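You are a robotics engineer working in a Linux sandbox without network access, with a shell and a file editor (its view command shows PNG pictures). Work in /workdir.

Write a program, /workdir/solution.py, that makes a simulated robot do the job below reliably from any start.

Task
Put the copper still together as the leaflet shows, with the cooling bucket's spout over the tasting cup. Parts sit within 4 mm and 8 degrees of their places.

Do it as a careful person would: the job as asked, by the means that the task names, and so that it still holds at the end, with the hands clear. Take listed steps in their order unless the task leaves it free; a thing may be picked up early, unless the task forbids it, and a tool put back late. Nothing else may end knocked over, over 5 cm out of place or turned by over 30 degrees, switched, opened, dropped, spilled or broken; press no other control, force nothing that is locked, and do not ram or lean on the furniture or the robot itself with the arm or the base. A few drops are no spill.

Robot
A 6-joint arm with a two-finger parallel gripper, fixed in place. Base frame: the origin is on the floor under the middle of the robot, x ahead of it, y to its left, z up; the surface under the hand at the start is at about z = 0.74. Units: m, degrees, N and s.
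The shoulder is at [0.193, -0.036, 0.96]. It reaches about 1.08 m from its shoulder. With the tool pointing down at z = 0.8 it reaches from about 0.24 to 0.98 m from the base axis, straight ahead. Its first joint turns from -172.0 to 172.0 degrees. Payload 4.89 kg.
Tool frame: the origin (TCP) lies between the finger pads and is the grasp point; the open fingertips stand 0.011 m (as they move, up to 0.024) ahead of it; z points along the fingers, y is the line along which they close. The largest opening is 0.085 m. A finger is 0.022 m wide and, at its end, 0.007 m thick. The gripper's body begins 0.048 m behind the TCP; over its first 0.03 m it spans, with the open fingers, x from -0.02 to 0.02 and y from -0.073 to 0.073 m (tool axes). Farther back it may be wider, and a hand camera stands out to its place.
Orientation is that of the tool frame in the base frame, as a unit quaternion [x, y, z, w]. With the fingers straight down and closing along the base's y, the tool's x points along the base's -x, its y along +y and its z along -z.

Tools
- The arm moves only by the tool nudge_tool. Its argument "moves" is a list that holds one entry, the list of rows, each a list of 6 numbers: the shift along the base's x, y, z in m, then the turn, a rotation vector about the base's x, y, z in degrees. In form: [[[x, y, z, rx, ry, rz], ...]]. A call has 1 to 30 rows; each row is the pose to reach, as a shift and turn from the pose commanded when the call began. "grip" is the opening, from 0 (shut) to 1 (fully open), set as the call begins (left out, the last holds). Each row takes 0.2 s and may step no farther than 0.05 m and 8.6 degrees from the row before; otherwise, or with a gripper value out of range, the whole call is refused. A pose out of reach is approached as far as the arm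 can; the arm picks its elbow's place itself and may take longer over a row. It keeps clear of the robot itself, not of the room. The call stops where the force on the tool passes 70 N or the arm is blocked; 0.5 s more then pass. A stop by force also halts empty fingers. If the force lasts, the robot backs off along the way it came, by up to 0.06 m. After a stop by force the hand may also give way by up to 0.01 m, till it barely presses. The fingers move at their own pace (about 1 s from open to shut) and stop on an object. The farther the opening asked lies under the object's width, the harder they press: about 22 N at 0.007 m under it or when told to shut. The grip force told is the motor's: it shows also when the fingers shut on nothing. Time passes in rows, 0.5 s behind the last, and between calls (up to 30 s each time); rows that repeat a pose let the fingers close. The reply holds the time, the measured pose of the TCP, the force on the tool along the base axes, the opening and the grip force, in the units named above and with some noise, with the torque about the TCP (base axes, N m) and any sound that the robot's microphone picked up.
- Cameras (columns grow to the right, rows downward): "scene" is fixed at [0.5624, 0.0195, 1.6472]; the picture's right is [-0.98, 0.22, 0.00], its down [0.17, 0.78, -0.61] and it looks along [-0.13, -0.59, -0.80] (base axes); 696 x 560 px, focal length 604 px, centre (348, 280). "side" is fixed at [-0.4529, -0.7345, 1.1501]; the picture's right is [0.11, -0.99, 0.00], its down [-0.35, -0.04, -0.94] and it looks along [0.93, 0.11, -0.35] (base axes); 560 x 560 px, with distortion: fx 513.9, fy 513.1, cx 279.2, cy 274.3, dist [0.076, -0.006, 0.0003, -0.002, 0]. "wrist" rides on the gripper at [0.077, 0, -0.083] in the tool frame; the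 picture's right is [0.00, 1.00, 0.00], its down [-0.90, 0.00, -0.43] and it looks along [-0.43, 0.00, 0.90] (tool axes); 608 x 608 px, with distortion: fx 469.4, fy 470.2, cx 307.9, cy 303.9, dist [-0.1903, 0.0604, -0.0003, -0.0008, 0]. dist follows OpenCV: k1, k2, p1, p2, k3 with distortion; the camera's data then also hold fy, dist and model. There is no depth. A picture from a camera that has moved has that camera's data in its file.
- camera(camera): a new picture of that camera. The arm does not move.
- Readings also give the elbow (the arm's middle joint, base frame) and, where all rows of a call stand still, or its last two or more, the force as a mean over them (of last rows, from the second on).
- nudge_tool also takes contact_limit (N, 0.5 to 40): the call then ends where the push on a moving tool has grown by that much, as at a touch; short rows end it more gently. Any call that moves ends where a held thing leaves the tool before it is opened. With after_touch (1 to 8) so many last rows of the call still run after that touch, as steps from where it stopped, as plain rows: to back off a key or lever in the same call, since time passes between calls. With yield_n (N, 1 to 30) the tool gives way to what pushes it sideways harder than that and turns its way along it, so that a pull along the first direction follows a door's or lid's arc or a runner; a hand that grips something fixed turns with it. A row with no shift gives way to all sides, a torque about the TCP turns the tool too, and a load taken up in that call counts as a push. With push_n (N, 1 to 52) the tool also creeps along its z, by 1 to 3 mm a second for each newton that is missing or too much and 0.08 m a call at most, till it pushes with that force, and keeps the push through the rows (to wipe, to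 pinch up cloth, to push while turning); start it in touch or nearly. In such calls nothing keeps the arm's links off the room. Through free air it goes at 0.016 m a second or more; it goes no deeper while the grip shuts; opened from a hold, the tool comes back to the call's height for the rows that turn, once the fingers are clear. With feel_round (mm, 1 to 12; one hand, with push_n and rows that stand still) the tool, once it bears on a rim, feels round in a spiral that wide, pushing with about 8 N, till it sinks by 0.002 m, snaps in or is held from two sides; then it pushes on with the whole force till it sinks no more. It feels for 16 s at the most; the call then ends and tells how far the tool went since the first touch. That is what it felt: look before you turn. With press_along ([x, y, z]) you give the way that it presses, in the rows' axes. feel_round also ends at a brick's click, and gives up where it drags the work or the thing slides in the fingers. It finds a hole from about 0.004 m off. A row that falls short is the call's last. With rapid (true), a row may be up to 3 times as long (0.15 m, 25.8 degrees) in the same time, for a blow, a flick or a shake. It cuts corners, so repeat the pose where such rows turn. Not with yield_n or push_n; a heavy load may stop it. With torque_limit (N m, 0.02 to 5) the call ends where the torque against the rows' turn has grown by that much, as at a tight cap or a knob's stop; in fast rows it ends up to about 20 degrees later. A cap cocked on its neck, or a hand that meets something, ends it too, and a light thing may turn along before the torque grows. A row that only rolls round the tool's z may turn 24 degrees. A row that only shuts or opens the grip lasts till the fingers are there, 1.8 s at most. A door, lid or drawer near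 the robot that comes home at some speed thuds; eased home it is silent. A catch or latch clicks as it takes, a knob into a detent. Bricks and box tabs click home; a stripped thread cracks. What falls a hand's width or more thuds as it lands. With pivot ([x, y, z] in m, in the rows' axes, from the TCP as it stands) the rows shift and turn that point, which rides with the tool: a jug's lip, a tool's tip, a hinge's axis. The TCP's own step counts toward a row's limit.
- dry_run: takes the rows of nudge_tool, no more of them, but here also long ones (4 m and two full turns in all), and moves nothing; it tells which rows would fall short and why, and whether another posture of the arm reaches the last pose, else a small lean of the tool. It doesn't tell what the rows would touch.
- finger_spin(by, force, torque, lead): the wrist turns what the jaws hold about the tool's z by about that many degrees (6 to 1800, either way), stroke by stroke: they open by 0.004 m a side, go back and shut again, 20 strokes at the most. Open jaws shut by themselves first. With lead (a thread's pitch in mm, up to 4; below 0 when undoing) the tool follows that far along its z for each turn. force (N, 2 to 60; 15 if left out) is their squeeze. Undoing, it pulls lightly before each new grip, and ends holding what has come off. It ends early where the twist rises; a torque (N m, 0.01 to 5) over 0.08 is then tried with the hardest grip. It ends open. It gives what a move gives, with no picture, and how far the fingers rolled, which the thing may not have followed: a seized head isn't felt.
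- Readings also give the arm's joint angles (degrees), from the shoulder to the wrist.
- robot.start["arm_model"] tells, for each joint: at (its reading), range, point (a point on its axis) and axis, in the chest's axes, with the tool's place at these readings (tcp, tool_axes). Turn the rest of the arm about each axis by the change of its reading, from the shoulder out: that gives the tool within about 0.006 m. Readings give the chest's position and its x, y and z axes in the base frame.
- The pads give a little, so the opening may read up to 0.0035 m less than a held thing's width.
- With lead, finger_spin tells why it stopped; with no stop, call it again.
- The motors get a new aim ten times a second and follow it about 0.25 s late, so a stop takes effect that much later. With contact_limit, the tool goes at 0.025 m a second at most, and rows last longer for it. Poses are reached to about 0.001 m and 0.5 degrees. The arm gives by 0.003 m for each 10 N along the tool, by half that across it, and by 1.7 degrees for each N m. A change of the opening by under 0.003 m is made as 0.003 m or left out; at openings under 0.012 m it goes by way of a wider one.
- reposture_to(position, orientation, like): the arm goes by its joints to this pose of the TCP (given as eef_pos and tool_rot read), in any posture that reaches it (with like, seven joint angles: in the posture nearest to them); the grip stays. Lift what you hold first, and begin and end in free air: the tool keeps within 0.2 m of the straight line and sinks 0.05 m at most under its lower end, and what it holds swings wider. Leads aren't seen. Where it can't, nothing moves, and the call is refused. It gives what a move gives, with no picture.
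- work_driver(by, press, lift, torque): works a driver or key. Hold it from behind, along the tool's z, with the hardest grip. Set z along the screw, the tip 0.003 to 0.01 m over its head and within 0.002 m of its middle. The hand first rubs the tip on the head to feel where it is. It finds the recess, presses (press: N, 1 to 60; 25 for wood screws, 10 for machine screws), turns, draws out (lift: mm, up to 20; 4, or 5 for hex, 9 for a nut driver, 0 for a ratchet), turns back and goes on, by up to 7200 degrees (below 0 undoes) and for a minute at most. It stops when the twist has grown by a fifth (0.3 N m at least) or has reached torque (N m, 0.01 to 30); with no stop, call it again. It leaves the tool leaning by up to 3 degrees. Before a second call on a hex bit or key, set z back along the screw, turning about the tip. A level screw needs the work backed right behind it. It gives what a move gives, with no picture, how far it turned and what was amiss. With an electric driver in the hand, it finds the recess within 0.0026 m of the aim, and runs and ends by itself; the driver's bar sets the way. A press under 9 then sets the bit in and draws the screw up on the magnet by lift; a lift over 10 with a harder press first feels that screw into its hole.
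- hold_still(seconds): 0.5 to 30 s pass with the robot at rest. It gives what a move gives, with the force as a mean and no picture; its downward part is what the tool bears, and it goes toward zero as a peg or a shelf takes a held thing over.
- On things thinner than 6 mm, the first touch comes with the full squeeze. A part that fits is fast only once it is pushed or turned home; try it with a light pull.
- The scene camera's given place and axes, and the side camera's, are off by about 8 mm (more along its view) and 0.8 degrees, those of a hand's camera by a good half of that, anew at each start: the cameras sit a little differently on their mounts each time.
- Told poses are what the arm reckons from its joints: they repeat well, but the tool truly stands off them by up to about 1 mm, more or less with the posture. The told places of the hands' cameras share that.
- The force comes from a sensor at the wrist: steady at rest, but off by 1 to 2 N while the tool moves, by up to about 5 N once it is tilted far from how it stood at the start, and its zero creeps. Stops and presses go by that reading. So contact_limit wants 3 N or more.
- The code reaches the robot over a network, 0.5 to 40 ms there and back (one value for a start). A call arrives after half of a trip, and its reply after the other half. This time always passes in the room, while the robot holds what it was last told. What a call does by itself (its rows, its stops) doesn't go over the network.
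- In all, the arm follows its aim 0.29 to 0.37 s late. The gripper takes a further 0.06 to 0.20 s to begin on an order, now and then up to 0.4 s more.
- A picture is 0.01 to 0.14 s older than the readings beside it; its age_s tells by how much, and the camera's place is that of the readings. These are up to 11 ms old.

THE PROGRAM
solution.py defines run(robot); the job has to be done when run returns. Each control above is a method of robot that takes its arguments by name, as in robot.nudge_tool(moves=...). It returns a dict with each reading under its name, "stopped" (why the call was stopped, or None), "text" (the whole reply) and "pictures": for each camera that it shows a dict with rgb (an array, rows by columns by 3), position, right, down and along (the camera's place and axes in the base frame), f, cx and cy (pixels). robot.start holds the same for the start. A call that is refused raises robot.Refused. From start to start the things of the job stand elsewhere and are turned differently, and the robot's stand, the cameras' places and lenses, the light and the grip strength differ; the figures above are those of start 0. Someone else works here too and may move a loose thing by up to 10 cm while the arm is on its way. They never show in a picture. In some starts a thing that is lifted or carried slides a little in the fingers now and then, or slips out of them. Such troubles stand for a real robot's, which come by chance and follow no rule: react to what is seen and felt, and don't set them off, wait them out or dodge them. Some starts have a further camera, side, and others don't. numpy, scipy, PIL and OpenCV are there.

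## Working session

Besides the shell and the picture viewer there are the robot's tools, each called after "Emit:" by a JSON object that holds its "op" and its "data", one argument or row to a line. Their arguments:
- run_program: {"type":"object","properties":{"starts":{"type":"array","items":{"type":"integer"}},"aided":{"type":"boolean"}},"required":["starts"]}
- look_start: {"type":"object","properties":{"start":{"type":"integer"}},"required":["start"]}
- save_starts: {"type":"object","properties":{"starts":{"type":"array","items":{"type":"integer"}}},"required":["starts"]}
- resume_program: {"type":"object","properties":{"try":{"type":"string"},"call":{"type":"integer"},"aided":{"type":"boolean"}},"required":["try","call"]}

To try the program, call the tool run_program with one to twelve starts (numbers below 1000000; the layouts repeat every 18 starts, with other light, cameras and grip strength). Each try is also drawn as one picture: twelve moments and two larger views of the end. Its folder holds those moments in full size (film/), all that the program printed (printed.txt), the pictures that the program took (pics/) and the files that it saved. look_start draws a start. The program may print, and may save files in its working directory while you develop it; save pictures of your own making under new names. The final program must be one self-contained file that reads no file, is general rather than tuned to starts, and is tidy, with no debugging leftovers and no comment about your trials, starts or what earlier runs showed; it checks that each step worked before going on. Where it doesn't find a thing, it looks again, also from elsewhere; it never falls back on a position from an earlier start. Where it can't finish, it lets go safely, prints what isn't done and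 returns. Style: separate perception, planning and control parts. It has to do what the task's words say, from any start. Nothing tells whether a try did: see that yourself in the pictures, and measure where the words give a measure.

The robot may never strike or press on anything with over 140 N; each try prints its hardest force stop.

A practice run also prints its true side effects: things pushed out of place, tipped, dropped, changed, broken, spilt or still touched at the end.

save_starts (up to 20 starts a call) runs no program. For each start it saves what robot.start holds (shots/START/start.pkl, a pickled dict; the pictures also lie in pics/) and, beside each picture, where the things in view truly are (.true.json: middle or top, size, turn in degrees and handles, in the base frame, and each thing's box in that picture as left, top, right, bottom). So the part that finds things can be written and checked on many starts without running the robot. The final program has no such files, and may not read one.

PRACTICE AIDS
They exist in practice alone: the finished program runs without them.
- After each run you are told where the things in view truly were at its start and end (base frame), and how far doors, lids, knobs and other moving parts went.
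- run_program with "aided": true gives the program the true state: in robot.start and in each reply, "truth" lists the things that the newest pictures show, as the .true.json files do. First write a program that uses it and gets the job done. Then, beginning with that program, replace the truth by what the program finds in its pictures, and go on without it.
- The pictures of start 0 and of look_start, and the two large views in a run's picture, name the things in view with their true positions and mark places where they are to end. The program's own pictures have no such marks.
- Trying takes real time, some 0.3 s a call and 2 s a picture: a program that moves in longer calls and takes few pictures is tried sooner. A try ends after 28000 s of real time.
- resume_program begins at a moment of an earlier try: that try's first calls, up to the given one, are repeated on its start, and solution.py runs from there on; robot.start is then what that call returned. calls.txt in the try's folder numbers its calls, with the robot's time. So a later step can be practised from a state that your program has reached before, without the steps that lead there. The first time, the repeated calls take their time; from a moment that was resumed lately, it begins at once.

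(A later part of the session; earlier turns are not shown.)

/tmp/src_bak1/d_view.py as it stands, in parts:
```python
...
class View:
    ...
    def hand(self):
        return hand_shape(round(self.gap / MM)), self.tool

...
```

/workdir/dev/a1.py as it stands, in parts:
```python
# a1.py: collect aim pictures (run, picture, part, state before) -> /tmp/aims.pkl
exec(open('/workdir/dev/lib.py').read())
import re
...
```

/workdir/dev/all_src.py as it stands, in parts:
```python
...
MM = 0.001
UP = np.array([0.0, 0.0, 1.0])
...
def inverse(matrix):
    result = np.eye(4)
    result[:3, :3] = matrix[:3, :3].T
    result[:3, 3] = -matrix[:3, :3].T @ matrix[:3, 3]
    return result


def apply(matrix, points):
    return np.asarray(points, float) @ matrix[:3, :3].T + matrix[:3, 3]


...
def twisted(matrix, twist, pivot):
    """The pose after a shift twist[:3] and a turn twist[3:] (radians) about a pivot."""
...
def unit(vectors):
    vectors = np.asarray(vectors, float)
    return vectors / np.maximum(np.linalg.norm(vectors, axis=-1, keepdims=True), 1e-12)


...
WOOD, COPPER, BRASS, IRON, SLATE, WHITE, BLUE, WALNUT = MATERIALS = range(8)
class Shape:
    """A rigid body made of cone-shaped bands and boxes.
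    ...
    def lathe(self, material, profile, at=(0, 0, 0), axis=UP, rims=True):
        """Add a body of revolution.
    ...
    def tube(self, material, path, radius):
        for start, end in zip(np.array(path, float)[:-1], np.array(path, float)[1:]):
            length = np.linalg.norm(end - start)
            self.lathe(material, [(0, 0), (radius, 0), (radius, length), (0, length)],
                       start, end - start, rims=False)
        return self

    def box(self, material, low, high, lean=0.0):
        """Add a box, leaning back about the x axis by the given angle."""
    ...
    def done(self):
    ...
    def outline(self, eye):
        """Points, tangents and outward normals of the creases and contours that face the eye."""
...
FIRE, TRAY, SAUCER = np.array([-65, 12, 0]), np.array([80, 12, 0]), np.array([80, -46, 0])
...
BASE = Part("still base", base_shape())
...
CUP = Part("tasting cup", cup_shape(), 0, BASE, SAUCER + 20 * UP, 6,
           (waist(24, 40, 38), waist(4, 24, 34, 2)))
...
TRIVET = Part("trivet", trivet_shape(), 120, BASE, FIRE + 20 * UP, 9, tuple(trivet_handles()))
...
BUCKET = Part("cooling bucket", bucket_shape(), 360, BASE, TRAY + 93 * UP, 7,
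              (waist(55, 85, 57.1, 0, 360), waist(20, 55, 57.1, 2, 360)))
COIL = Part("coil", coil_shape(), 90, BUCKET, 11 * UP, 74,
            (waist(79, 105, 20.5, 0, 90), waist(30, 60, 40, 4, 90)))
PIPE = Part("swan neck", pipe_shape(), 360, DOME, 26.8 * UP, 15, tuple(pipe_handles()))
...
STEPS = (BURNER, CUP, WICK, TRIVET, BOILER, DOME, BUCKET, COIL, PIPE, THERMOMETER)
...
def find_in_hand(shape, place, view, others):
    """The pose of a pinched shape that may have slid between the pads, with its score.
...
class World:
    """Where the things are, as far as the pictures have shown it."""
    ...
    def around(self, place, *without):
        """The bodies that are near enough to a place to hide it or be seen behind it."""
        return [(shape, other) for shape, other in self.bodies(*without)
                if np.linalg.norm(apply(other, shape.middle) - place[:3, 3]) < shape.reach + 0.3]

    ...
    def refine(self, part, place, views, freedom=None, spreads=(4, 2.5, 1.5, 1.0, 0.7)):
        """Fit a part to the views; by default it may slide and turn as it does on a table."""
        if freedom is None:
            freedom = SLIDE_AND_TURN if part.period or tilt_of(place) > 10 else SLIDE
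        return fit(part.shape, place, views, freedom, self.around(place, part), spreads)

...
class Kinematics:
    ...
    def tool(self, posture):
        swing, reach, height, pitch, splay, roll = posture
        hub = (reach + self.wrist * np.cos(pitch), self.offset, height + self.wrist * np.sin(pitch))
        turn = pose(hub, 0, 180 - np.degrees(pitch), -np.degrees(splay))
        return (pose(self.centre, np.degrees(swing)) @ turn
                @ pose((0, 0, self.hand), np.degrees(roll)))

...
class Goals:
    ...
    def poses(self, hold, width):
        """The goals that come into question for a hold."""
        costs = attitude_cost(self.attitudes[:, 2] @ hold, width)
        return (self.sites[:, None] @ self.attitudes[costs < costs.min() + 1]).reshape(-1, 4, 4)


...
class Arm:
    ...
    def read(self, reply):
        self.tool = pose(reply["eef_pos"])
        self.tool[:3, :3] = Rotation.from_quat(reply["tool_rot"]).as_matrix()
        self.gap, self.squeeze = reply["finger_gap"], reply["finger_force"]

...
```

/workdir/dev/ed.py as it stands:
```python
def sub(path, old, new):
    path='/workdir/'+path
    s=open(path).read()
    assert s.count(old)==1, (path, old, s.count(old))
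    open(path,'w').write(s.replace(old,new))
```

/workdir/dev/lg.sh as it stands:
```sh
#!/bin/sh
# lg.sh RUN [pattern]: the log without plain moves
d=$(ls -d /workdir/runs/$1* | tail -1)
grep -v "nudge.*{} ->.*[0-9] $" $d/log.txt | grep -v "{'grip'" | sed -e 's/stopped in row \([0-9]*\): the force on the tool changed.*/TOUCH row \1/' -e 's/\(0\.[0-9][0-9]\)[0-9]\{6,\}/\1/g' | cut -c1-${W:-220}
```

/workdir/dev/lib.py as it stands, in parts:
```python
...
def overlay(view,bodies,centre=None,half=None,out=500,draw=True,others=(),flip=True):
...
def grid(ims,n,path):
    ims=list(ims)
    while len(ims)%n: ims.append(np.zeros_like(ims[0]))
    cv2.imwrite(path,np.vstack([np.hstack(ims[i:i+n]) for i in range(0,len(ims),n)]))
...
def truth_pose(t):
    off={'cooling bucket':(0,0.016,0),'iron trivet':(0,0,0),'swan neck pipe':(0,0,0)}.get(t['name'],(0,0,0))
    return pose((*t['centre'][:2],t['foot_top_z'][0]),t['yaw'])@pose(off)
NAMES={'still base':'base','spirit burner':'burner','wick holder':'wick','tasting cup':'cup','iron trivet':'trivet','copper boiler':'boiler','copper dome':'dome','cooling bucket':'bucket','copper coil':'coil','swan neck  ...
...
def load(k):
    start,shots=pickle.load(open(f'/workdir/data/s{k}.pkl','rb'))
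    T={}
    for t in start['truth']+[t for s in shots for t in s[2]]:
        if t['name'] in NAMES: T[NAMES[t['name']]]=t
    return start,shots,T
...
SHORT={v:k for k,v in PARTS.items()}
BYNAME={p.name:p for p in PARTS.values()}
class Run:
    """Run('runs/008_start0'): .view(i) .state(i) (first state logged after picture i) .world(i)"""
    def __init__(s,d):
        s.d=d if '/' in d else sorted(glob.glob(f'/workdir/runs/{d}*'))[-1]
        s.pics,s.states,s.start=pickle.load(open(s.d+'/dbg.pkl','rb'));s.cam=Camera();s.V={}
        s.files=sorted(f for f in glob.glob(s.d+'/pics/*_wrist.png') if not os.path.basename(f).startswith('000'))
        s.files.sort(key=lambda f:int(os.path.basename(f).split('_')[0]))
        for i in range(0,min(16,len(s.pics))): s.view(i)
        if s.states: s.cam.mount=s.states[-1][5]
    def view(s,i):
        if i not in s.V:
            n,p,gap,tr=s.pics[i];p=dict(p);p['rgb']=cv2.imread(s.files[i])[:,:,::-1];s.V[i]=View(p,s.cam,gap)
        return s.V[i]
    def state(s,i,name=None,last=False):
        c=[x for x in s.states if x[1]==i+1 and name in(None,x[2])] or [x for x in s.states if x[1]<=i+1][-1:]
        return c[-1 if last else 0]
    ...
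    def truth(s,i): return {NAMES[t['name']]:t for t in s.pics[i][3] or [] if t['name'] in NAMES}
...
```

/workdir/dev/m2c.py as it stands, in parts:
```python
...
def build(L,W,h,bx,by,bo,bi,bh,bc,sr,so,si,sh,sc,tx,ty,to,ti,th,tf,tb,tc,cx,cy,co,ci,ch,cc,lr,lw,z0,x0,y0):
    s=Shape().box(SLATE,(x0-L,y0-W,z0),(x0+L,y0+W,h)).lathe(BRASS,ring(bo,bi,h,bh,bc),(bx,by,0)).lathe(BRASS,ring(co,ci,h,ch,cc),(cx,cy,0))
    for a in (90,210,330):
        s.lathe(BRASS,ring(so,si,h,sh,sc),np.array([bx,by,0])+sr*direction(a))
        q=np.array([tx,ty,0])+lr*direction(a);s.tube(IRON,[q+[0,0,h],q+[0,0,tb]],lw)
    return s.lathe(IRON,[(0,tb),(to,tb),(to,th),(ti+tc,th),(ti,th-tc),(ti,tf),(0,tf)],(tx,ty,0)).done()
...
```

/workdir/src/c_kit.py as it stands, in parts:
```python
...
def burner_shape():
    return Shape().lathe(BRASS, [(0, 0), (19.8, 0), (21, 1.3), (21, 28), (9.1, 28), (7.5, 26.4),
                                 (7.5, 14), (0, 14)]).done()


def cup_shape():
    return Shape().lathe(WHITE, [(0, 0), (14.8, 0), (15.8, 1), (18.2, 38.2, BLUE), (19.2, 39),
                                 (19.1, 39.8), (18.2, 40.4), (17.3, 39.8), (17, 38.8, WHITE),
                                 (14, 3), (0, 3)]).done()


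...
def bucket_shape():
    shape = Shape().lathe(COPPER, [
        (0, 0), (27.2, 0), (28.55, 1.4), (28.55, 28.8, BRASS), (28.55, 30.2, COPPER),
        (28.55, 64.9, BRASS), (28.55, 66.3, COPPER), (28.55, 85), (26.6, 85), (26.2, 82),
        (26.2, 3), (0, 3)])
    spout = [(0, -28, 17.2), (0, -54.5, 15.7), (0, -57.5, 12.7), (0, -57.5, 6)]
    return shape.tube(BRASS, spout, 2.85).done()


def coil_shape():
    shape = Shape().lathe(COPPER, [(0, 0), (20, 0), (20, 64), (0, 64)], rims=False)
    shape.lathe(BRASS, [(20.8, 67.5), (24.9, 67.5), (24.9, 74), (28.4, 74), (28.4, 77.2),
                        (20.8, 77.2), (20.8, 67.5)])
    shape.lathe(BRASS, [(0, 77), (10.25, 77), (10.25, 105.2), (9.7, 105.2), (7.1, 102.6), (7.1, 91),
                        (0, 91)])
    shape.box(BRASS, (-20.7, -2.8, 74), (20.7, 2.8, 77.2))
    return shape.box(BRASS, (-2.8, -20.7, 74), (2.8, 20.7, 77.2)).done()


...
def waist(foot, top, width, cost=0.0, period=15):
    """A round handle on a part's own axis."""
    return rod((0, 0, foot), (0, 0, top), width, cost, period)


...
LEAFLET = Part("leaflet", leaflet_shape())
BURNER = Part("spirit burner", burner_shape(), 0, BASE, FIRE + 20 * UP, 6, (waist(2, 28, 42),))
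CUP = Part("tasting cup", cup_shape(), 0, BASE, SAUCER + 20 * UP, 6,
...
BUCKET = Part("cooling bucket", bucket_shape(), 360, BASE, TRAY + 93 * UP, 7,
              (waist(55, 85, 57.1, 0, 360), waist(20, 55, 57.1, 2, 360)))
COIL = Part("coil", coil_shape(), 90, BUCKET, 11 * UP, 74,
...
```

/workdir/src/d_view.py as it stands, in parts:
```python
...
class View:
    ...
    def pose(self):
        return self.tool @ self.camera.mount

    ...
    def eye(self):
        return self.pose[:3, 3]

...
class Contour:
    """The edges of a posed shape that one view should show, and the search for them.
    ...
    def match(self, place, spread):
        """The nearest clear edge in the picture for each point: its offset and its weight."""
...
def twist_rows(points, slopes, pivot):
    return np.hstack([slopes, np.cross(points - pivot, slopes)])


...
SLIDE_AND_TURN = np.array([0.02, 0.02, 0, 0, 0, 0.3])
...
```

```bash
cd /workdir && cat > dev/a2.py <<'EOF'
# a2.py: aiming errors along the view (u), across (v) and in height
exec(open('/workdir/dev/lib.py').read())
A=pickle.load(open('/tmp/aims.pkl','rb'));R={};res={}
def tpose(n,t):
    off={'bucket':(0,0.016,0),'trivet':(0,-0.0034,0),'pipe':(-0.072,0,0)}.get(n,(0,0,0))
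    return pose((*t['centre'][:2],(t['centre'][2]+np.mean(t['foot_top_z']))/2-t['size'][2]/2),t['yaw'])@pose(off)
rows=[]
for run,i,name,st,T in A:
    if run not in R: R={run:Run('/workdir/runs/'+run)}
    r=R[run];p=BYNAME[name];n=SHORT[p]
    if T[n]['tilt']>3: continue
    v=r.view(i);v.hand=v.hand[:1]
    w=World();w.poses={BYNAME[k]:m for k,m in st[3].items()};w.seated=set(STEPS[:STEPS.index(p)])
    s,place=find_in_hand(p.shape,v.tool@inverse(st[4][1]),v,w.around(v.tool))
    v.hand.append((p.shape,place))
    f=unit(apply(place,p.shape.middle)-v.eye);u=unit(f*(1,1,0));ax=np.array([u,np.cross(UP,u),UP])
    le=ax@(place[:3,3]-tpose(n,T[n])[:3,3])*1e3
    out=[le]
    tb=tpose('base',T['base']);b0=w.poses[BASE]
    for fr in (SLIDE_AND_TURN,np.array([.02,.02,.02,0,0,.3])):
        b=w.refine(BASE,b0,[v],fr);pt=(TRAY if p in(BUCKET,COIL) else SAUCER if p is CUP else FIRE)*MM
        out.append(ax@(apply(b,pt)-apply(tb,pt))*1e3)
    out.append(ax@(apply(b0,pt)-apply(tb,pt))*1e3)
    h=p.host
    if h is not BASE and h is not TRIVET and h is not PIPE:
        th=tpose(SHORT[h],T[SHORT[h]])
        out.append(ax@(w.refine(h,w.poses[h],[v])[:3,3]-th[:3,3])*1e3);out.append(ax@(w.poses[h][:3,3]-th[:3,3])*1e3)
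    else: out+=[out[1],out[3]]
    res.setdefault(n,[]).append(np.array(out))
    if '-v' in sys.argv: print(run,i,n,f'{s:.2f}',np.round(out,1).tolist())
pickle.dump(res,open('/tmp/res.pkl','wb'))
def ms(x): return ' '.join(f'{a:5.1f}±{b:.1f}' for a,b in zip(x.mean(0),x.std(0)))
print('part        n  load-base(z fixed)            load-base(z free)             load-base(prior)             load-host(view)  load-host(prior)')
for n,x in res.items():
    x=np.array(x);print(f'{n:11s}{len(x):2d}',*[ms(x[:,0]-x[:,k])+' |' for k in (1,2,3)],*[ms((x[:,0]-x[:,k])[:,:2])+' |' for k in (4,5)])
EOF
time python3 dev/a2.py
```

```text
part        n  load-base(z fixed)            load-base(z free)             load-base(prior)             load-host(view)  load-host(prior)
burner     16  -0.7±0.7   0.3±0.5   0.9±0.4 |  -0.6±0.5   0.3±0.5   0.7±0.3 |  -0.7±0.5   0.3±0.5   0.9±0.4 |  -0.7±0.7   0.3±0.5 |  -0.7±0.5   0.3±0.5 |
cup        16  -0.8±1.1  -0.1±0.6   1.2±0.7 |  -0.8±1.1   0.0±0.6   1.0±0.8 |  -0.9±1.0  -0.0±0.6   1.2±0.7 |  -0.8±1.1  -0.1±0.6 |  -0.9±1.0  -0.0±0.6 |
wick       16  -0.2±0.6   0.1±0.6   0.3±0.3 |  -0.2±0.6   0.1±0.6   0.1±0.4 |  -0.1±0.6   0.1±0.6   0.3±0.3 |  -0.1±0.7   0.0±0.6 |  -0.2±0.6   0.1±0.6 |
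trivet     16   0.4±0.9   0.0±0.5  -0.2±0.4 |   0.4±0.9   0.0±0.5  -0.0±0.6 |   0.3±0.9   0.1±0.4  -0.2±0.4 |   0.4±0.9   0.0±0.5 |   0.3±0.9   0.1±0.4 |
boiler     15  -0.1±0.7   0.2±0.8   0.2±0.3 |   0.0±0.8   0.5±0.8  -0.1±0.9 |   0.0±0.6   0.4±0.8   0.2±0.3 |  -0.1±0.7   0.2±0.8 |   0.0±0.6   0.4±0.8 |
dome       14   0.0±0.9   0.4±0.8   0.3±0.3 |   0.2±1.0   0.2±0.7  -1.2±1.1 |  -0.0±0.9   0.3±0.9   0.3±0.3 |   0.3±0.5  -0.0±0.4 |   0.3±0.5   0.1±0.5 |
bucket     13  -0.7±0.6  -0.2±0.4   1.0±0.8 |  -0.7±0.6  -0.2±0.4   1.0±1.1 |  -0.8±0.5  -0.0±0.5   1.0±0.8 |  -0.7±0.6  -0.2±0.4 |  -0.8±0.5  -0.0±0.5 |
coil       12  -2.5±1.4   0.3±0.5  -0.2±0.5 |  -2.4±1.2   0.2±0.6  -1.2±1.9 |  -1.9±1.0   0.1±0.5  -0.2±0.5 |  -1.3±0.9  -0.2±0.5 |  -1.8±1.0  -0.0±0.5 |
pipe       13  -0.4±2.0   0.7±1.7   0.4±2.1 |  -0.1±2.5   0.6±1.9  -1.4±3.6 |  -0.0±2.1   0.8±1.6   0.4±2.1 |  -0.6±1.6   0.2±1.5 |  -0.5±1.7   0.4±1.4 |
thermometer13  -0.0±0.7   0.8±1.0   0.2±0.6 |   0.5±0.8   0.7±0.7  -1.6±1.2 |  -0.1±0.9   0.5±1.0   0.2±0.6 |  -0.0±0.7   0.8±1.0 |  -0.1±0.9   0.5±1.0 |
real	0m53.664s
user	0m52.455s
sys	0m1.087s
```

```bash
cd /workdir && cat dev/dims.py dev/hand.py; cat > /tmp/h2.py <<'EOF'
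exec(open('/workdir/dev/lib.py').read())
ims=[]
for run,i in (('019_start16',33),('019_start18',32),('019_start19',31),('019_start16',88),('019_start17',85),('019_start19',85)):
    r=Run(run);st=r.state(i);v=r.view(i);b=[(BYNAME[st[4][0]].shape,v.tool@inverse(st[4][1]))]
    ims.append(overlay(v,b,out=520))
grid(ims,3,'/workdir/dev/o.png')
EOF
python3 /tmp/h2.py
```

```text
from lib import *
from scipy.spatial import cKDTree
def dimfit(build,P,free,items,mount=None,spreads=(3,2,1.5,1,0.7,0.7),freedom=SLIDE_AND_TURN,jit=0.0002):
    """items: list of (place, views[, others]); returns P, places. Each view may shift by jit."""
    P=dict(P);places=[it[0] for it in items];allv=[(i,v) for i,it in enumerate(items) for v in it[1]]
    nf=len(free);n=nf+6+6*len(items)+3*len(allv);jitter=np.zeros((len(allv),3));x0=np.array([P[k] for k in free]);
    for sp in spreads:
      for rep in range(2):
        sh=build(**P);pert=[build(**{**P,k:P[k]+0.01}) for k in free]
        N=np.eye(n)*1.0;r=np.zeros(n);res=[]
        N[:nf,:nf]=np.eye(nf)*0.3
        for j,(i,v) in enumerate(allv):
            pl=shifted(places[i],jitter[j]);c=Contour(v,sh,pl,items[i][2] if len(items[i])>2 else ())
            if len(c)<10: continue
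            pts,sl,off,w=c.match(pl,sp);rows=np.zeros((len(pts),n));eye=apply(inverse(pl),v.eye)
            for k,s2 in enumerate(pert):
                o,tg,_=s2.outline(eye);d,ix=cKDTree(np.c_[o,np.abs(tg)*1e-3]).query(np.c_[c.points,np.abs(c.tangents)*1e-3]);disp=(o[ix]-c.points)*(d<1e-4)[:,None]
                rows[:,k]=np.sum(disp@pl[:3,:3].T*sl,1)/0.01
            if mount: rows[:,nf:nf+6]=-twist_rows(pts,sl,v.eye)@np.kron(np.eye(2),v.tool[:3,:3])*ANY_WAY
            a=nf+6+6*i;rows[:,a:a+6]=twist_rows(pts,sl,pl[:3,3])*freedom
            a=nf+6+6*len(items)+3*j;rows[:,a:a+3]=sl*jit*0.3;r[a:a+3]-=jitter[j]/(jit*0.3)
            N+=(rows.T*w)@rows;r+=(rows.T*w)@off;res.append((np.sqrt(np.sum(w*off**2)/w.sum()),w.mean()))
        st=np.linalg.solve(N,r)*1.3
        for k,key in enumerate(free): P[key]+=np.clip(st[k],-1,1)
        if mount: mount.pose=twisted(mount.pose,st[nf:nf+6]*ANY_WAY,mount.pose[:3,3])
        for i in range(len(items)): places[i]=twisted(places[i],st[nf+6+6*i:nf+12+6*i]*freedom,places[i][:3,3])
        jitter+=st[nf+6+6*len(items):].reshape(-1,3)*jit*0.3
    sd=np.sqrt(np.diag(np.linalg.inv(N)))
    print(' '.join(f'{k}={P[k]:.2f}({sd[i]:.2f})' for i,k in enumerate(free)));print('rms,w',np.mean(res,0).round(2),'jitter mm',(jitter.std(0)/MM).round(2),[(p[:3,3].round(4),round(yaw_of(p),2)) for p in places])
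    return P,places
def ring(ro,ri,z0,z1,ch): return [(ro,z0),(ro,z1),(ri+ch,z1),(ri,z1-ch),(ri,z0),(ro,z0)]
# hand.py RUN i..: close-ups of the load with the fitted outline
exec(open('/workdir/dev/lib.py').read())
r=Run(sys.argv[1]);ims=[]
for i in map(int,sys.argv[2:]):
    st=r.state(i,name='look');v=r.view(i);b=[(BYNAME[st[4][0]].shape,v.tool@inverse(st[4][1]))]
    im=overlay(v,b,out=440);cv2.putText(im,str(i),(4,16),0,0.6,(255,255,255),2);ims.append(im)
grid(ims,3,'/workdir/dev/o.png')
```

View /workdir/dev/o.png

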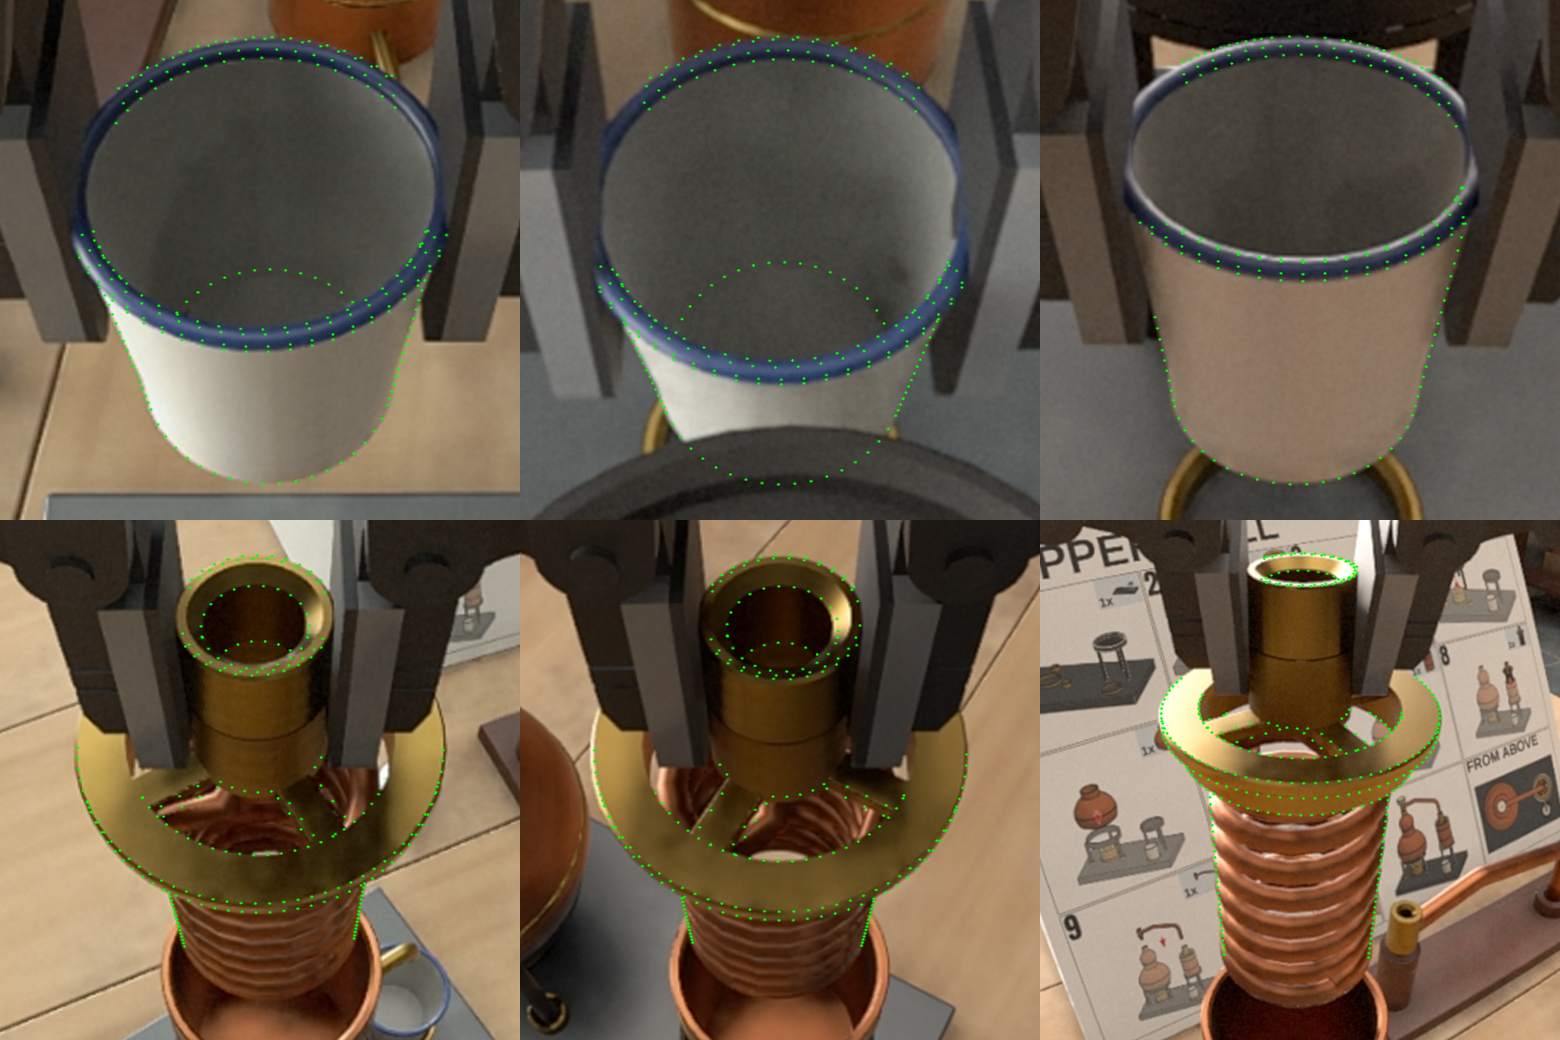

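```bash
cd /workdir && cat > dev/a3.py <<'EOF'
# a3.py PART: refit a part's dimensions on in-hand pictures, its place tied to the truth (relative to the base)
exec(open('/workdir/dev/lib.py').read())
def tpose(n,t):
    off={'bucket':(0,0.016,0),'trivet':(0,-0.0034,0),'pipe':(-0.072,0,0)}.get(n,(0,0,0))
    return pose((*t['centre'][:2],(t['centre'][2]+np.mean(t['foot_top_z']))/2-t['size'][2]/2),t['yaw'])@pose(off)
def items(n):
    f=f'/tmp/items_{n}.pkl'
    if os.path.exists(f): return pickle.load(open(f,'rb'))
    out=[]
    for run,i,name,st,T in pickle.load(open('/tmp/aims.pkl','rb')):
        if SHORT[BYNAME[name]]!=n or T[n]['tilt']>2: continue
        r=Run('/workdir/runs/'+run)
        for j in (i-3,i-2,i-1):
            s=[x for x in r.states if x[1]==j+1 and x[2]=='look']
            if not s or not s[0][4] or n not in r.truth(j): continue
            v=r.view(j);v.smooth;t=r.truth(j)[n]
            out.append((v,v.tool@inverse(s[0][4][1]),tpose(n,t)[2,3],{k:m for k,m in s[0][3].items()}))
    return out
def refit(n,build,P,free,spreads=(2.5,1.5,1.2,1,1,1)):
    I=items(n);places=[x[1] for x in I];nf=len(free);FR=np.array([1e-3,1e-3,1e-3,.01,.01,.02])
    for sp in spreads:
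        sh=build(**P);pert=[build(**{**P,k:P[k]+0.01}) for k in free];S=np.eye(nf)*3.;g=np.zeros(nf);back=[];res=[]
        for (v,_,z,others),pl in zip(I,places):
            c=Contour(v,sh,pl,[(BASE.shape,others['still base'])]);pts,sl,off,w=c.match(pl,sp);eye=apply(inverse(pl),v.eye);A=np.zeros((len(pts),nf))
            for k,s2 in enumerate(pert):
                o,tg,_=s2.outline(eye);d,ix=cKDTree(np.c_[o,np.abs(tg)*1e-3]).query(np.c_[c.points,np.abs(c.tangents)*1e-3]);disp=(o[ix]-c.points)*(d<1e-4)[:,None]
                A[:,k]=np.sum(disp@pl[:3,:3].T*sl,1)/0.01
            B=twist_rows(pts,sl,pl[:3,3])*FR;N=(B.T*w)@B+np.eye(6)*.3;r_=(B.T*w)@off
            N[2,2]+=60;r_[2]+=60*(z-pl[2,3])/1e-3
            lean=np.cross(pl[:3,2],UP)[:2]/.01;N[3,3]+=60;N[4,4]+=60;r_[3:5]+=60*lean
            C=(A.T*w)@B;Ni=np.linalg.inv(N);S+=(A.T*w)@A-C@Ni@C.T;g+=(A.T*w)@off-C@Ni@r_;back.append((Ni,r_,C));res.append((np.sqrt(np.sum(w*off**2)/w.sum()),w.mean(),(pl[2,3]-z)*1e3))
        st=np.clip(np.linalg.solve(S,g)*1.3,-.5,.5)
        for k,key in enumerate(free): P[key]+=st[k]
        places=[twisted(pl,1.2*Ni@(r_-C.T@st/1.3)*FR,pl[:3,3]) for pl,(Ni,r_,C) in zip(places,back)]
        print(np.mean(res,0).round(2),' '.join(f'{k}={P[k]:.2f}' for k in free))
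n=sys.argv[1]
if n=='burner':
    refit(n,lambda R,rb,cb,H,ro,ri,hi: Shape().lathe(BRASS,[(0,0),(rb,0),(R,cb),(R,H),(ro,H),(ri,hi),(ri,14),(0,14)]).done(),dict(R=21,rb=19.8,cb=1.3,H=28,ro=9.1,ri=7.5,hi=26.4),['R','H','ro','ri','hi','cb'])
if n=='cup':
    refit(n,lambda r0,h0,r1,rr,zr,t,ri: Shape().lathe(WHITE,[(0,0),(r0-1,0),(r0,h0),(r1,zr-t*.9,BLUE),(rr+t*.9,zr-t*.45),(rr+t*.9,zr+t*.45),(rr,zr+t),(rr-t*.9,zr+t*.45),(ri,zr-t*.5,WHITE),(14,3),(0,3)]).done(),dict(r0=15.8,h0=1,r1=18.2,rr=18.2,zr=39.3,t=1.1,ri=17.),['r0','h0','r1','rr','zr','t','ri'])
if n=='bucket':
    def b(R,H,rt,ri,hi,b1,b2,w):
        s=Shape().lathe(COPPER,[(0,0),(27.2,0),(R,1.4),(R,b1-w,BRASS),(R,b1+w,COPPER),(R,b2-w,BRASS),(R,b2+w,COPPER),(R,H),(rt,H),(ri,hi),(ri,3),(0,3)])
        return s.tube(BRASS,[(0,-28,17.2),(0,-54.5,15.7),(0,-57.5,12.7),(0,-57.5,6)],2.85).done()
    refit(n,b,dict(R=28.55,H=85,rt=26.6,ri=26.2,hi=82,b1=29.5,b2=65.6,w=.7),['R','H','rt','ri','b1','b2','w'])
if n=='coil':
    def b(Rc,rp,R,z0,z1,ri,rs,H,rt,rh,hh,w):
        s=Shape().lathe(COPPER,[(0,0),(Rc,0),(Rc,64),(0,64)],rims=False)
        s.lathe(BRASS,[(ri,67.5),(rp,67.5),(rp,z0),(R,z0),(R,z1),(ri,z1),(ri,67.5)])
        s.lathe(BRASS,[(0,77),(rs,77),(rs,H),(rt,H),(rh,hh),(rh,91),(0,91)])
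        s.box(BRASS,(-20.7,-w,74),(20.7,w,z1));return s.box(BRASS,(-w,-20.7,74),(w,20.7,z1)).done()
    refit(n,b,dict(Rc=20,rp=24.9,R=28.4,z0=74,z1=77.2,ri=20.8,rs=10.25,H=105.2,rt=9.7,rh=7.1,hh=102.6,w=2.8),['Rc','R','z0','z1','ri','rs','H','rt','rh','hh','w'])
EOF
for p in burner cup bucket coil; do echo $p; python3 dev/a3.py $p | sed -n '1p;3p;$p'; done
```

```text
burner
[0.69 0.74 0.82] R=21.02 H=28.50 ro=8.81 ri=7.58 hi=26.90 cb=1.80
[ 0.47  0.7  -0.03] R=21.16 H=28.43 ro=8.95 ri=7.48 hi=26.87 cb=1.72
[ 0.44  0.69 -0.  ] R=21.16 H=28.39 ro=8.96 ri=7.48 hi=26.84 cb=1.62
cup
[0.91 0.76 1.34] r0=15.35 h0=0.75 r1=18.52 rr=18.24 zr=39.80 t=0.88 ri=17.33
[ 0.68  0.64 -0.08] r0=15.48 h0=1.69 r1=18.64 rr=18.23 zr=40.33 t=0.96 ri=17.11
[ 0.65  0.62 -0.01] r0=15.52 h0=1.83 r1=18.59 rr=18.29 zr=40.30 t=0.99 ri=17.11
bucket
[0.86 0.77 2.16] R=28.94 H=85.50 rt=26.62 ri=26.60 b1=30.00 b2=66.10 w=0.37
[ 0.57  0.67 -0.1 ] R=28.95 H=84.95 rt=26.82 ri=26.10 b1=29.25 b2=65.78 w=0.41
[ 0.56  0.63 -0.01] R=29.01 H=84.98 rt=26.90 ri=26.16 b1=29.30 b2=65.85 w=0.46
coil
[0.88 0.74 1.39] Rc=20.48 R=28.48 z0=74.50 z1=77.70 ri=20.52 rs=10.02 H=105.19 rt=9.54 rh=6.93 hh=103.10 w=2.73
[0.67 0.61 0.16] Rc=20.10 R=28.24 z0=74.32 z1=77.30 ri=20.44 rs=10.04 H=105.34 rt=9.93 rh=6.71 hh=103.50 w=2.71
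[0.55 0.61 0.01] Rc=20.16 R=28.39 z0=74.04 z1=77.25 ri=20.73 rs=10.26 H=105.29 rt=9.96 rh=6.73 hh=103.21 w=2.76
```

```bash
cd /workdir && cat > /tmp/e3.py <<'EOF'
exec(open('/workdir/dev/ed.py').read())
K='src/c_kit.py'
sub(K,'''[(0, 0), (19.8, 0), (21, 1.3), (21, 28), (9.1, 28), (7.5, 26.4),
                                 (7.5, 14), (0, 14)]''','''[(0, 0), (19.8, 0), (21.2, 1.6), (21.2, 28.4), (9, 28.4),
                                 (7.5, 26.8), (7.5, 14), (0, 14)]''')
sub(K,'''[(0, 0), (14.8, 0), (15.8, 1), (18.2, 38.2, BLUE), (19.2, 39),
                                 (19.1, 39.8), (18.2, 40.4), (17.3, 39.8), (17, 38.8, WHITE),
                                 (14, 3), (0, 3)]''','''[(0, 0), (14.5, 0), (15.5, 1.8), (18.6, 39.4, BLUE), (19.2, 39.85),
                                 (19.2, 40.75), (18.3, 41.3), (17.4, 40.75), (17.1, 39.8, WHITE),
                                 (14, 3), (0, 3)]''')
sub(K,'''        (0, 0), (27.2, 0), (28.55, 1.4), (28.55, 28.8, BRASS), (28.55, 30.2, COPPER),
        (28.55, 64.9, BRASS), (28.55, 66.3, COPPER), (28.55, 85), (26.6, 85), (26.2, 82),
        (26.2, 3), (0, 3)])''','''        (0, 0), (27.2, 0), (29, 1.4), (29, 28.8, BRASS), (29, 29.8, COPPER), (29, 65.4, BRASS),
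        (29, 66.3, COPPER), (29, 85), (26.9, 85), (26.2, 82), (26.2, 3), (0, 3)])''')
sub(K,'''(10.25, 105.2), (9.7, 105.2), (7.1, 102.6), (7.1, 91),
                        (0, 91)])''','''(10.25, 105.3), (9.95, 105.3), (6.8, 103.2),
                        (6.8, 91), (0, 91)])''')
sub(K,'waist(2, 28, 42)','waist(2, 28, 42.4)')
sub(K,'(waist(55, 85, 57.1, 0, 360), waist(20, 55, 57.1, 2, 360))','(waist(55, 85, 58, 0, 360), waist(20, 55, 58, 2, 360))')
EOF
python3 /tmp/e3.py; python3 dev/a2.py; W=200 dev/lg.sh 019_start18 | awk '/fetch coil/{c++} c>=1' | grep -v "reach_for\|^.*take coil\|raised" | head -90
```

```text
part        n  load-base(z fixed)            load-base(z free)             load-base(prior)             load-host(view)  load-host(prior)
burner     16  -0.1±0.6   0.3±0.5   0.0±0.4 |  -0.1±0.5   0.3±0.5  -0.2±0.4 |  -0.1±0.5   0.3±0.5   0.0±0.4 |  -0.1±0.6   0.3±0.5 |  -0.1±0.5   0.3±0.5 |
cup        16  -0.8±1.0  -0.1±0.6   0.5±0.9 |  -0.8±1.1   0.0±0.6   0.3±1.0 |  -0.9±1.1  -0.0±0.7   0.5±0.9 |  -0.8±1.0  -0.1±0.6 |  -0.9±1.1  -0.0±0.7 |
wick       16  -0.2±0.6   0.1±0.6   0.3±0.3 |  -0.2±0.6   0.1±0.6   0.1±0.4 |  -0.1±0.6   0.1±0.6   0.3±0.3 |  -0.0±0.6   0.1±0.6 |  -0.2±0.6   0.1±0.6 |
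trivet     16   0.4±0.9   0.0±0.5  -0.2±0.4 |   0.4±0.9   0.0±0.5   0.0±0.6 |   0.3±0.9   0.1±0.4  -0.2±0.4 |   0.4±0.9   0.0±0.5 |   0.3±0.9   0.1±0.4 |
boiler     15  -0.1±0.7   0.2±0.8   0.2±0.3 |   0.0±0.8   0.5±0.8  -0.1±0.9 |   0.0±0.6   0.4±0.8   0.2±0.3 |  -0.1±0.7   0.2±0.8 |   0.0±0.6   0.4±0.8 |
dome       14   0.0±0.9   0.4±0.8   0.3±0.3 |   0.2±1.0   0.2±0.7  -1.3±1.1 |  -0.0±0.9   0.3±0.9   0.3±0.3 |   0.3±0.5  -0.0±0.4 |   0.3±0.5   0.1±0.5 |
bucket     13   0.2±0.6  -0.1±0.4   0.1±0.6 |   0.2±0.6  -0.1±0.4   0.1±0.9 |   0.1±0.4   0.1±0.4   0.1±0.6 |   0.2±0.6  -0.1±0.4 |   0.1±0.4   0.1±0.4 |
coil       12  -2.3±1.3   0.4±0.4  -0.8±0.5 |  -2.3±1.3   0.3±0.6  -1.5±2.0 |  -1.7±1.0   0.1±0.5  -0.8±0.5 |  -1.7±1.0  -0.1±0.5 |  -1.6±1.2   0.0±0.5 |
pipe       13  -0.4±1.9   0.7±1.7   0.4±2.1 |  -0.0±2.5   0.7±1.9  -1.5±3.4 |  -0.0±2.1   0.8±1.6   0.4±2.1 |  -0.6±1.6   0.2±1.5 |  -0.5±1.7   0.4±1.4 |
thermometer13   0.2±0.7   0.8±1.1   0.2±0.6 |   0.6±0.8   0.6±0.7  -1.6±1.2 |  -0.1±0.9   0.5±1.0   0.2±0.6 |   0.2±0.7   0.8±1.1 |  -0.1±0.9   0.5±1.0 |
[304 t720 c82] fetch coil
[304 t720 c83] choose_hold coil => coil w20 tool (144.7,-829.0,845.8 y96.6 t180.0) part (144.7,-829.0,740.0 y36.6 t0.0)
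[307 t731 c83]    cam 99
[307 t731 c83] follow coil  => True 0.82 coil (144.6,-830.3,740.0 y36.6 t0.0) err[-0.4, -0.3, 0.6] truth(y-53.0 t0 z[0.74, 0.845])
[310 t736 c83]    cam 100
[310 t736 c83] follow coil  => True 0.73 coil (144.9,-830.6,740.0 y37.2 t0.0) err[-0.1, -0.6, 0.6] truth(y-53.0 t0 z[0.74, 0.845])
[312 t741 c83]     nudge 15 [0.1, -0.5, -40.1, -0.0, 0.3, 0.3] {'contact_limit': 4} -> [0.1443, -0.8305, 0.8456] F [0.0, 0.5, -0.1] M [-0.06, 0.01, 0.02] g 0.0324 0.1 
[314 t746 c83]     nudge 12 [0.0, 0.0, 40.0, 0.0, 0.0, 0.0] {'contact_limit': 15} -> [0.1442, -0.831, 0.8859] F [-0.5, 0.7, -1.9] M [-0.1, -0.05, 0.0] g 0.0208 40.7 
[315 t746 c83]    cam 101
[315 t746 c83] in hand 0.68
[315 t746 c83] look  => hold (0.3,-0.0,105.6 y60.4 t178.5) part (144.3,-828.4,780.4 y36.6 t1.5) err[-0.8, -0.4, -0.1] truth(y-53.0 t0 z[0.78, 0.886])
[315 t746 c83] seat 
[316 t747 c83]     nudge 7 [-0.0, -0.0, 100.0, -0.0, 0.0, -0.0] {} -> [0.1444, -0.831, 0.9818] F [0.0, 0.6, -0.5] M [-0.09, 0.01, 0.0] g 0.0048 0.1 stopped in row 6: the held thing left the tool; the 
[316 t747 c83] recover 
[318 t751 c83] find coil 
[321 t756 c83]    cam 102
[323 t760 c83]    cam 103
[326 t768 c83]    cam 104
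[326 t768 c89] pick_out coil    => 0.80 (106.8,-855.2,759.6 y33.3 t83.4)
[329 t784 c89]    cam 105
[331 t789 c89]    cam 106
[334 t796 c90]    cam 107
[334 t796 c91] examine coil  => True 0.73 coil (107.0,-854.7,761.8 y-49.2 t83.6) err[-0.4, -0.1, 3.1] truth(y-56.0 t84 z[0.73, 0.804])
[334 t796 c91] find coil  => coil (107.0,-854.7,761.8 y-49.2 t83.6) err[-0.4, -0.1, 3.1] truth(y-56.0 t84 z[0.73, 0.804])
[334 t796 c91] fetch coil
[334 t796 c92] choose_hold coil => coil w20 tool (18.0,-905.1,783.6 y50.7 t140.1) part (107.0,-854.7,761.8 y-49.2 t83.6)
[338 t809 c92]    cam 108
[338 t809 c92] follow coil  => True 0.68 coil (106.7,-854.2,761.8 y-49.4 t83.6) err[-0.8, 0.5, 3.1] truth(y-56.0 t84 z[0.73, 0.804])
[341 t814 c92]    cam 109
[341 t814 c92] follow coil  => True 0.66 coil (106.7,-854.3,761.8 y-49.2 t83.6) err[-0.7, 0.3, 3.1] truth(y-56.0 t84 z[0.73, 0.804])
[343 t819 c92]     nudge 15 [25.0, -7.2, -29.9, -0.0, 0.0, 0.2] {'contact_limit': 4} -> [0.0177, -0.9042, 0.7842] F [-0.1, -0.1, 0.6] M [0.12, -0.01, 0.0] g 0.0324 0.0 
[345 t822 c92]     nudge 12 [0.0, 0.0, 40.0, 0.0, 0.0, 0.0] {'contact_limit': 15} -> [0.0178, -0.9044, 0.8029] F [0.5, -0.4, 0.0] M [0.14, 0.02, -0.02] g 0.0048 0.0 stopped in row 6: the held thing le
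[345 t822 c92] recover 
[347 t826 c92] find coil 
[351 t835 c93]    cam 110
[353 t839 c93]    cam 111
[356 t847 c93]    cam 112
[356 t847 c99] pick_out coil    => 0.76 (116.5,-873.5,759.6 y-60.7 t83.4)
[359 t863 c99]    cam 113
[361 t868 c99]    cam 114
[364 t876 c99]    cam 115
[364 t876 c101] examine coil  => True 0.73 coil (116.4,-873.2,759.6 y-60.7 t83.4) err[0.8, -2.0, 1.4] truth(y-63.0 t84 z[0.72, 0.813])
[364 t876 c101] find coil  => coil (116.4,-873.2,759.6 y-60.7 t83.4) err[0.8, -2.0, 1.4] truth(y-63.0 t84 z[0.72, 0.813])
[364 t876 c101] fetch coil
[364 t876 c102] choose_hold coil => coil w20 tool (26.7,-922.2,782.0 y49.6 t140.5) part (116.4,-873.2,759.6 y-60.7 t83.4)
[368 t889 c102]    cam 116
[368 t889 c102] follow coil  => True 0.74 coil (117.3,-873.6,759.6 y-60.8 t83.4) err[1.6, -2.3, 1.4] truth(y-63.0 t84 z[0.72, 0.813])
[371 t893 c102]    cam 117
[371 t893 c102] follow coil  => True 0.72 coil (116.6,-873.5,759.6 y-60.6 t83.4) err[1.1, -2.4, 1.4] truth(y-63.0 t84 z[0.72, 0.813])
[373 t898 c102]     nudge 15 [25.2, -7.1, -30.3, -0.2, 0.2, 0.4] {'contact_limit': 4} -> [0.0273, -0.922, 0.7823] F [0.1, -1.1, 0.4] M [0.22, 0.0, 0.06] g 0.0328 0.1 
[375 t903 c102]     nudge 12 [0.0, 0.0, 40.0, 0.0, 0.0, 0.0] {'contact_limit': 15} -> [0.027, -0.9222, 0.8226] F [0.2, -0.9, -1.8] M [0.14, 0.02, 0.03] g 0.0204 41.3 
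[376 t903 c102]    cam 118
[376 t903 c103] in hand 0.81
[376 t903 c103] look  => hold (-10.7,6.7,103.3 y150.5 t119.7) part (116.3,-873.3,799.8 y-60.7 t83.2) err[0.8, -2.3, 2.6] truth(y-63.0 t83 z[0.759, 0.853])
[376 t903 c103] seat 
[377 t906 c103]     nudge 13 [11.7, 32.1, 240.0, 0.0, 0.0, -0.0] {} -> [0.037, -0.8954, 1.0214] F [0.6, -0.3, 0.1] M [0.12, 0.03, -0.03] g 0.0056 0.1 stopped in row 9: the held thing left the tool; th
[377 t906 c103] recover 
[379 t909 c103] find coil 
[382 t916 c103]    cam 119
[384 t921 c103]    cam 120
[387 t928 c103]    cam 121
[387 t928 c112] pick_out coil    => 0.67 (184.0,-1066.3,759.6 y-100.8 t83.4)
[390 t949 c112]    cam 122
[392 t952 c112]    cam 123
[394 t955 c112]    cam 124
[394 t955 c114] examine coil  => True 0.65 coil (184.6,-1064.6,761.6 y-91.9 t83.7) err[-0.3, -3.6, 2.9] truth(y77.0 t84 z[0.72, 0.813])
[394 t955 c114] find coil  => coil (184.6,-1064.6,761.6 y-91.9 t83.7) err[-0.3, -3.6, 2.9] truth(y77.0 t84 z[0.72, 0.813])
[394 t955 c114] fetch coil
[394 t955 c115] choose_hold coil => coil w20 tool (81.0,-1038.8,789.1 y-167.8 t136.2) part (184.6,-1064.6,761.6 y-91.9 t83.7)
[399 t971 c115]    cam 125
[399 t971 c115] follow coil  => True 0.60 coil (184.7,-1064.0,761.6 y-91.7 t83.7) err[-0.3, -3.3, 2.9] truth(y77.0 t84 z[0.72, 0.813])
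[402 t976 c115]    cam 126
[402 t976 c115] follow coil  => True 0.51 coil (184.5,-1063.6,761.6 y-91.8 t83.7) err[-0.4, -2.8, 2.9] truth(y77.0 t84 z[0.72, 0.813])
[404 t981 c115]     nudge 15 [14.1, -23.4, -28.7, 0.1, 0.3, -0.2] {'contact_limit': 4} -> [0.0805, -1.0376, 0.7891] F [0.1, -0.4, -0.2] M [0.13, -0.04, 0.0] g 0.0328 0.0 
[406 t985 c116]     nudge 12 [0.0, 0.0, 40.0, 0.0, 0.0, 0.0] {'contact_limit': 15} -> [0.081, -1.0379, 0.8295] F [-0.1, -0.4, -2.3] M [0.13, -0.03, 0.01] g 0.0204 40.9 
[407 t985 c116]    cam 127
[407 t985 c116] in hand 0.15
[407 t985 c116] look  => hold (-0.3,20.6,108.8 y-90.4 t119.6) part (185.3,-1063.7,801.3 y-91.5 t83.5) err[2.1, 2.6, 9.9] truth(y68.0 t76 z[0.748, 0.852])
[407 t985 c116] seat 
[411 t1001 c116]    cam 128
[411 t1001 c117] in hand 0.25
[411 t1001 c117] look  => hold (5.7,39.6,103.6 y-98.8 t112.5) part (444.0,-588.7,962.0 y135.7 t7.2) err[-1.8, -0.9, -2.3] truth(y-129.0 t19 z[0.955, 1.077])
[413 t1004 c117]    cam 129
[413 t1004 c117] in hand 0.29
[413 t1004 c117] look  => hold (5.5,39.6,104.0 y-98.8 t113.2) part (440.6,-591.4,947.8 y127.0 t0.6) err[-3.2, -1.5, -1.6] truth(y-136.0 t26 z[0.94, 1.065])
[413 t1004 c117] follow still base  => False None still ba (380.8,-535.0,740.0 y-52.6 t0.0) err[-0.9, -0.9, -0.0] truth(y-53.0 t0 z[0.74, 0.84])
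[413 t1004 c117] follow cooling bucket  => True 0.43 cooling  (439.5,-591.8,833.0 y-52.9 t0.0) err[-0.2, -0.3, 0.5] truth(y-53.0 t0 z[0.833, 0.918])
[415 t1005 c117]    cam 130
[415 t1005 c118] in hand 0.29
[415 t1005 c118] look  => hold (5.3,39.7,104.2 y-98.6 t113.2) part (439.7,-590.9,925.8 y127.3 t0.1) err[-3.3, -2.0, -2.6] truth(y-136.0 t25 z[0.918, 1.043])
```

```bash
cd /workdir && python3 dev/hand.py 019_start18 118 127 128 129 131 133
```

```text
(no output)
```

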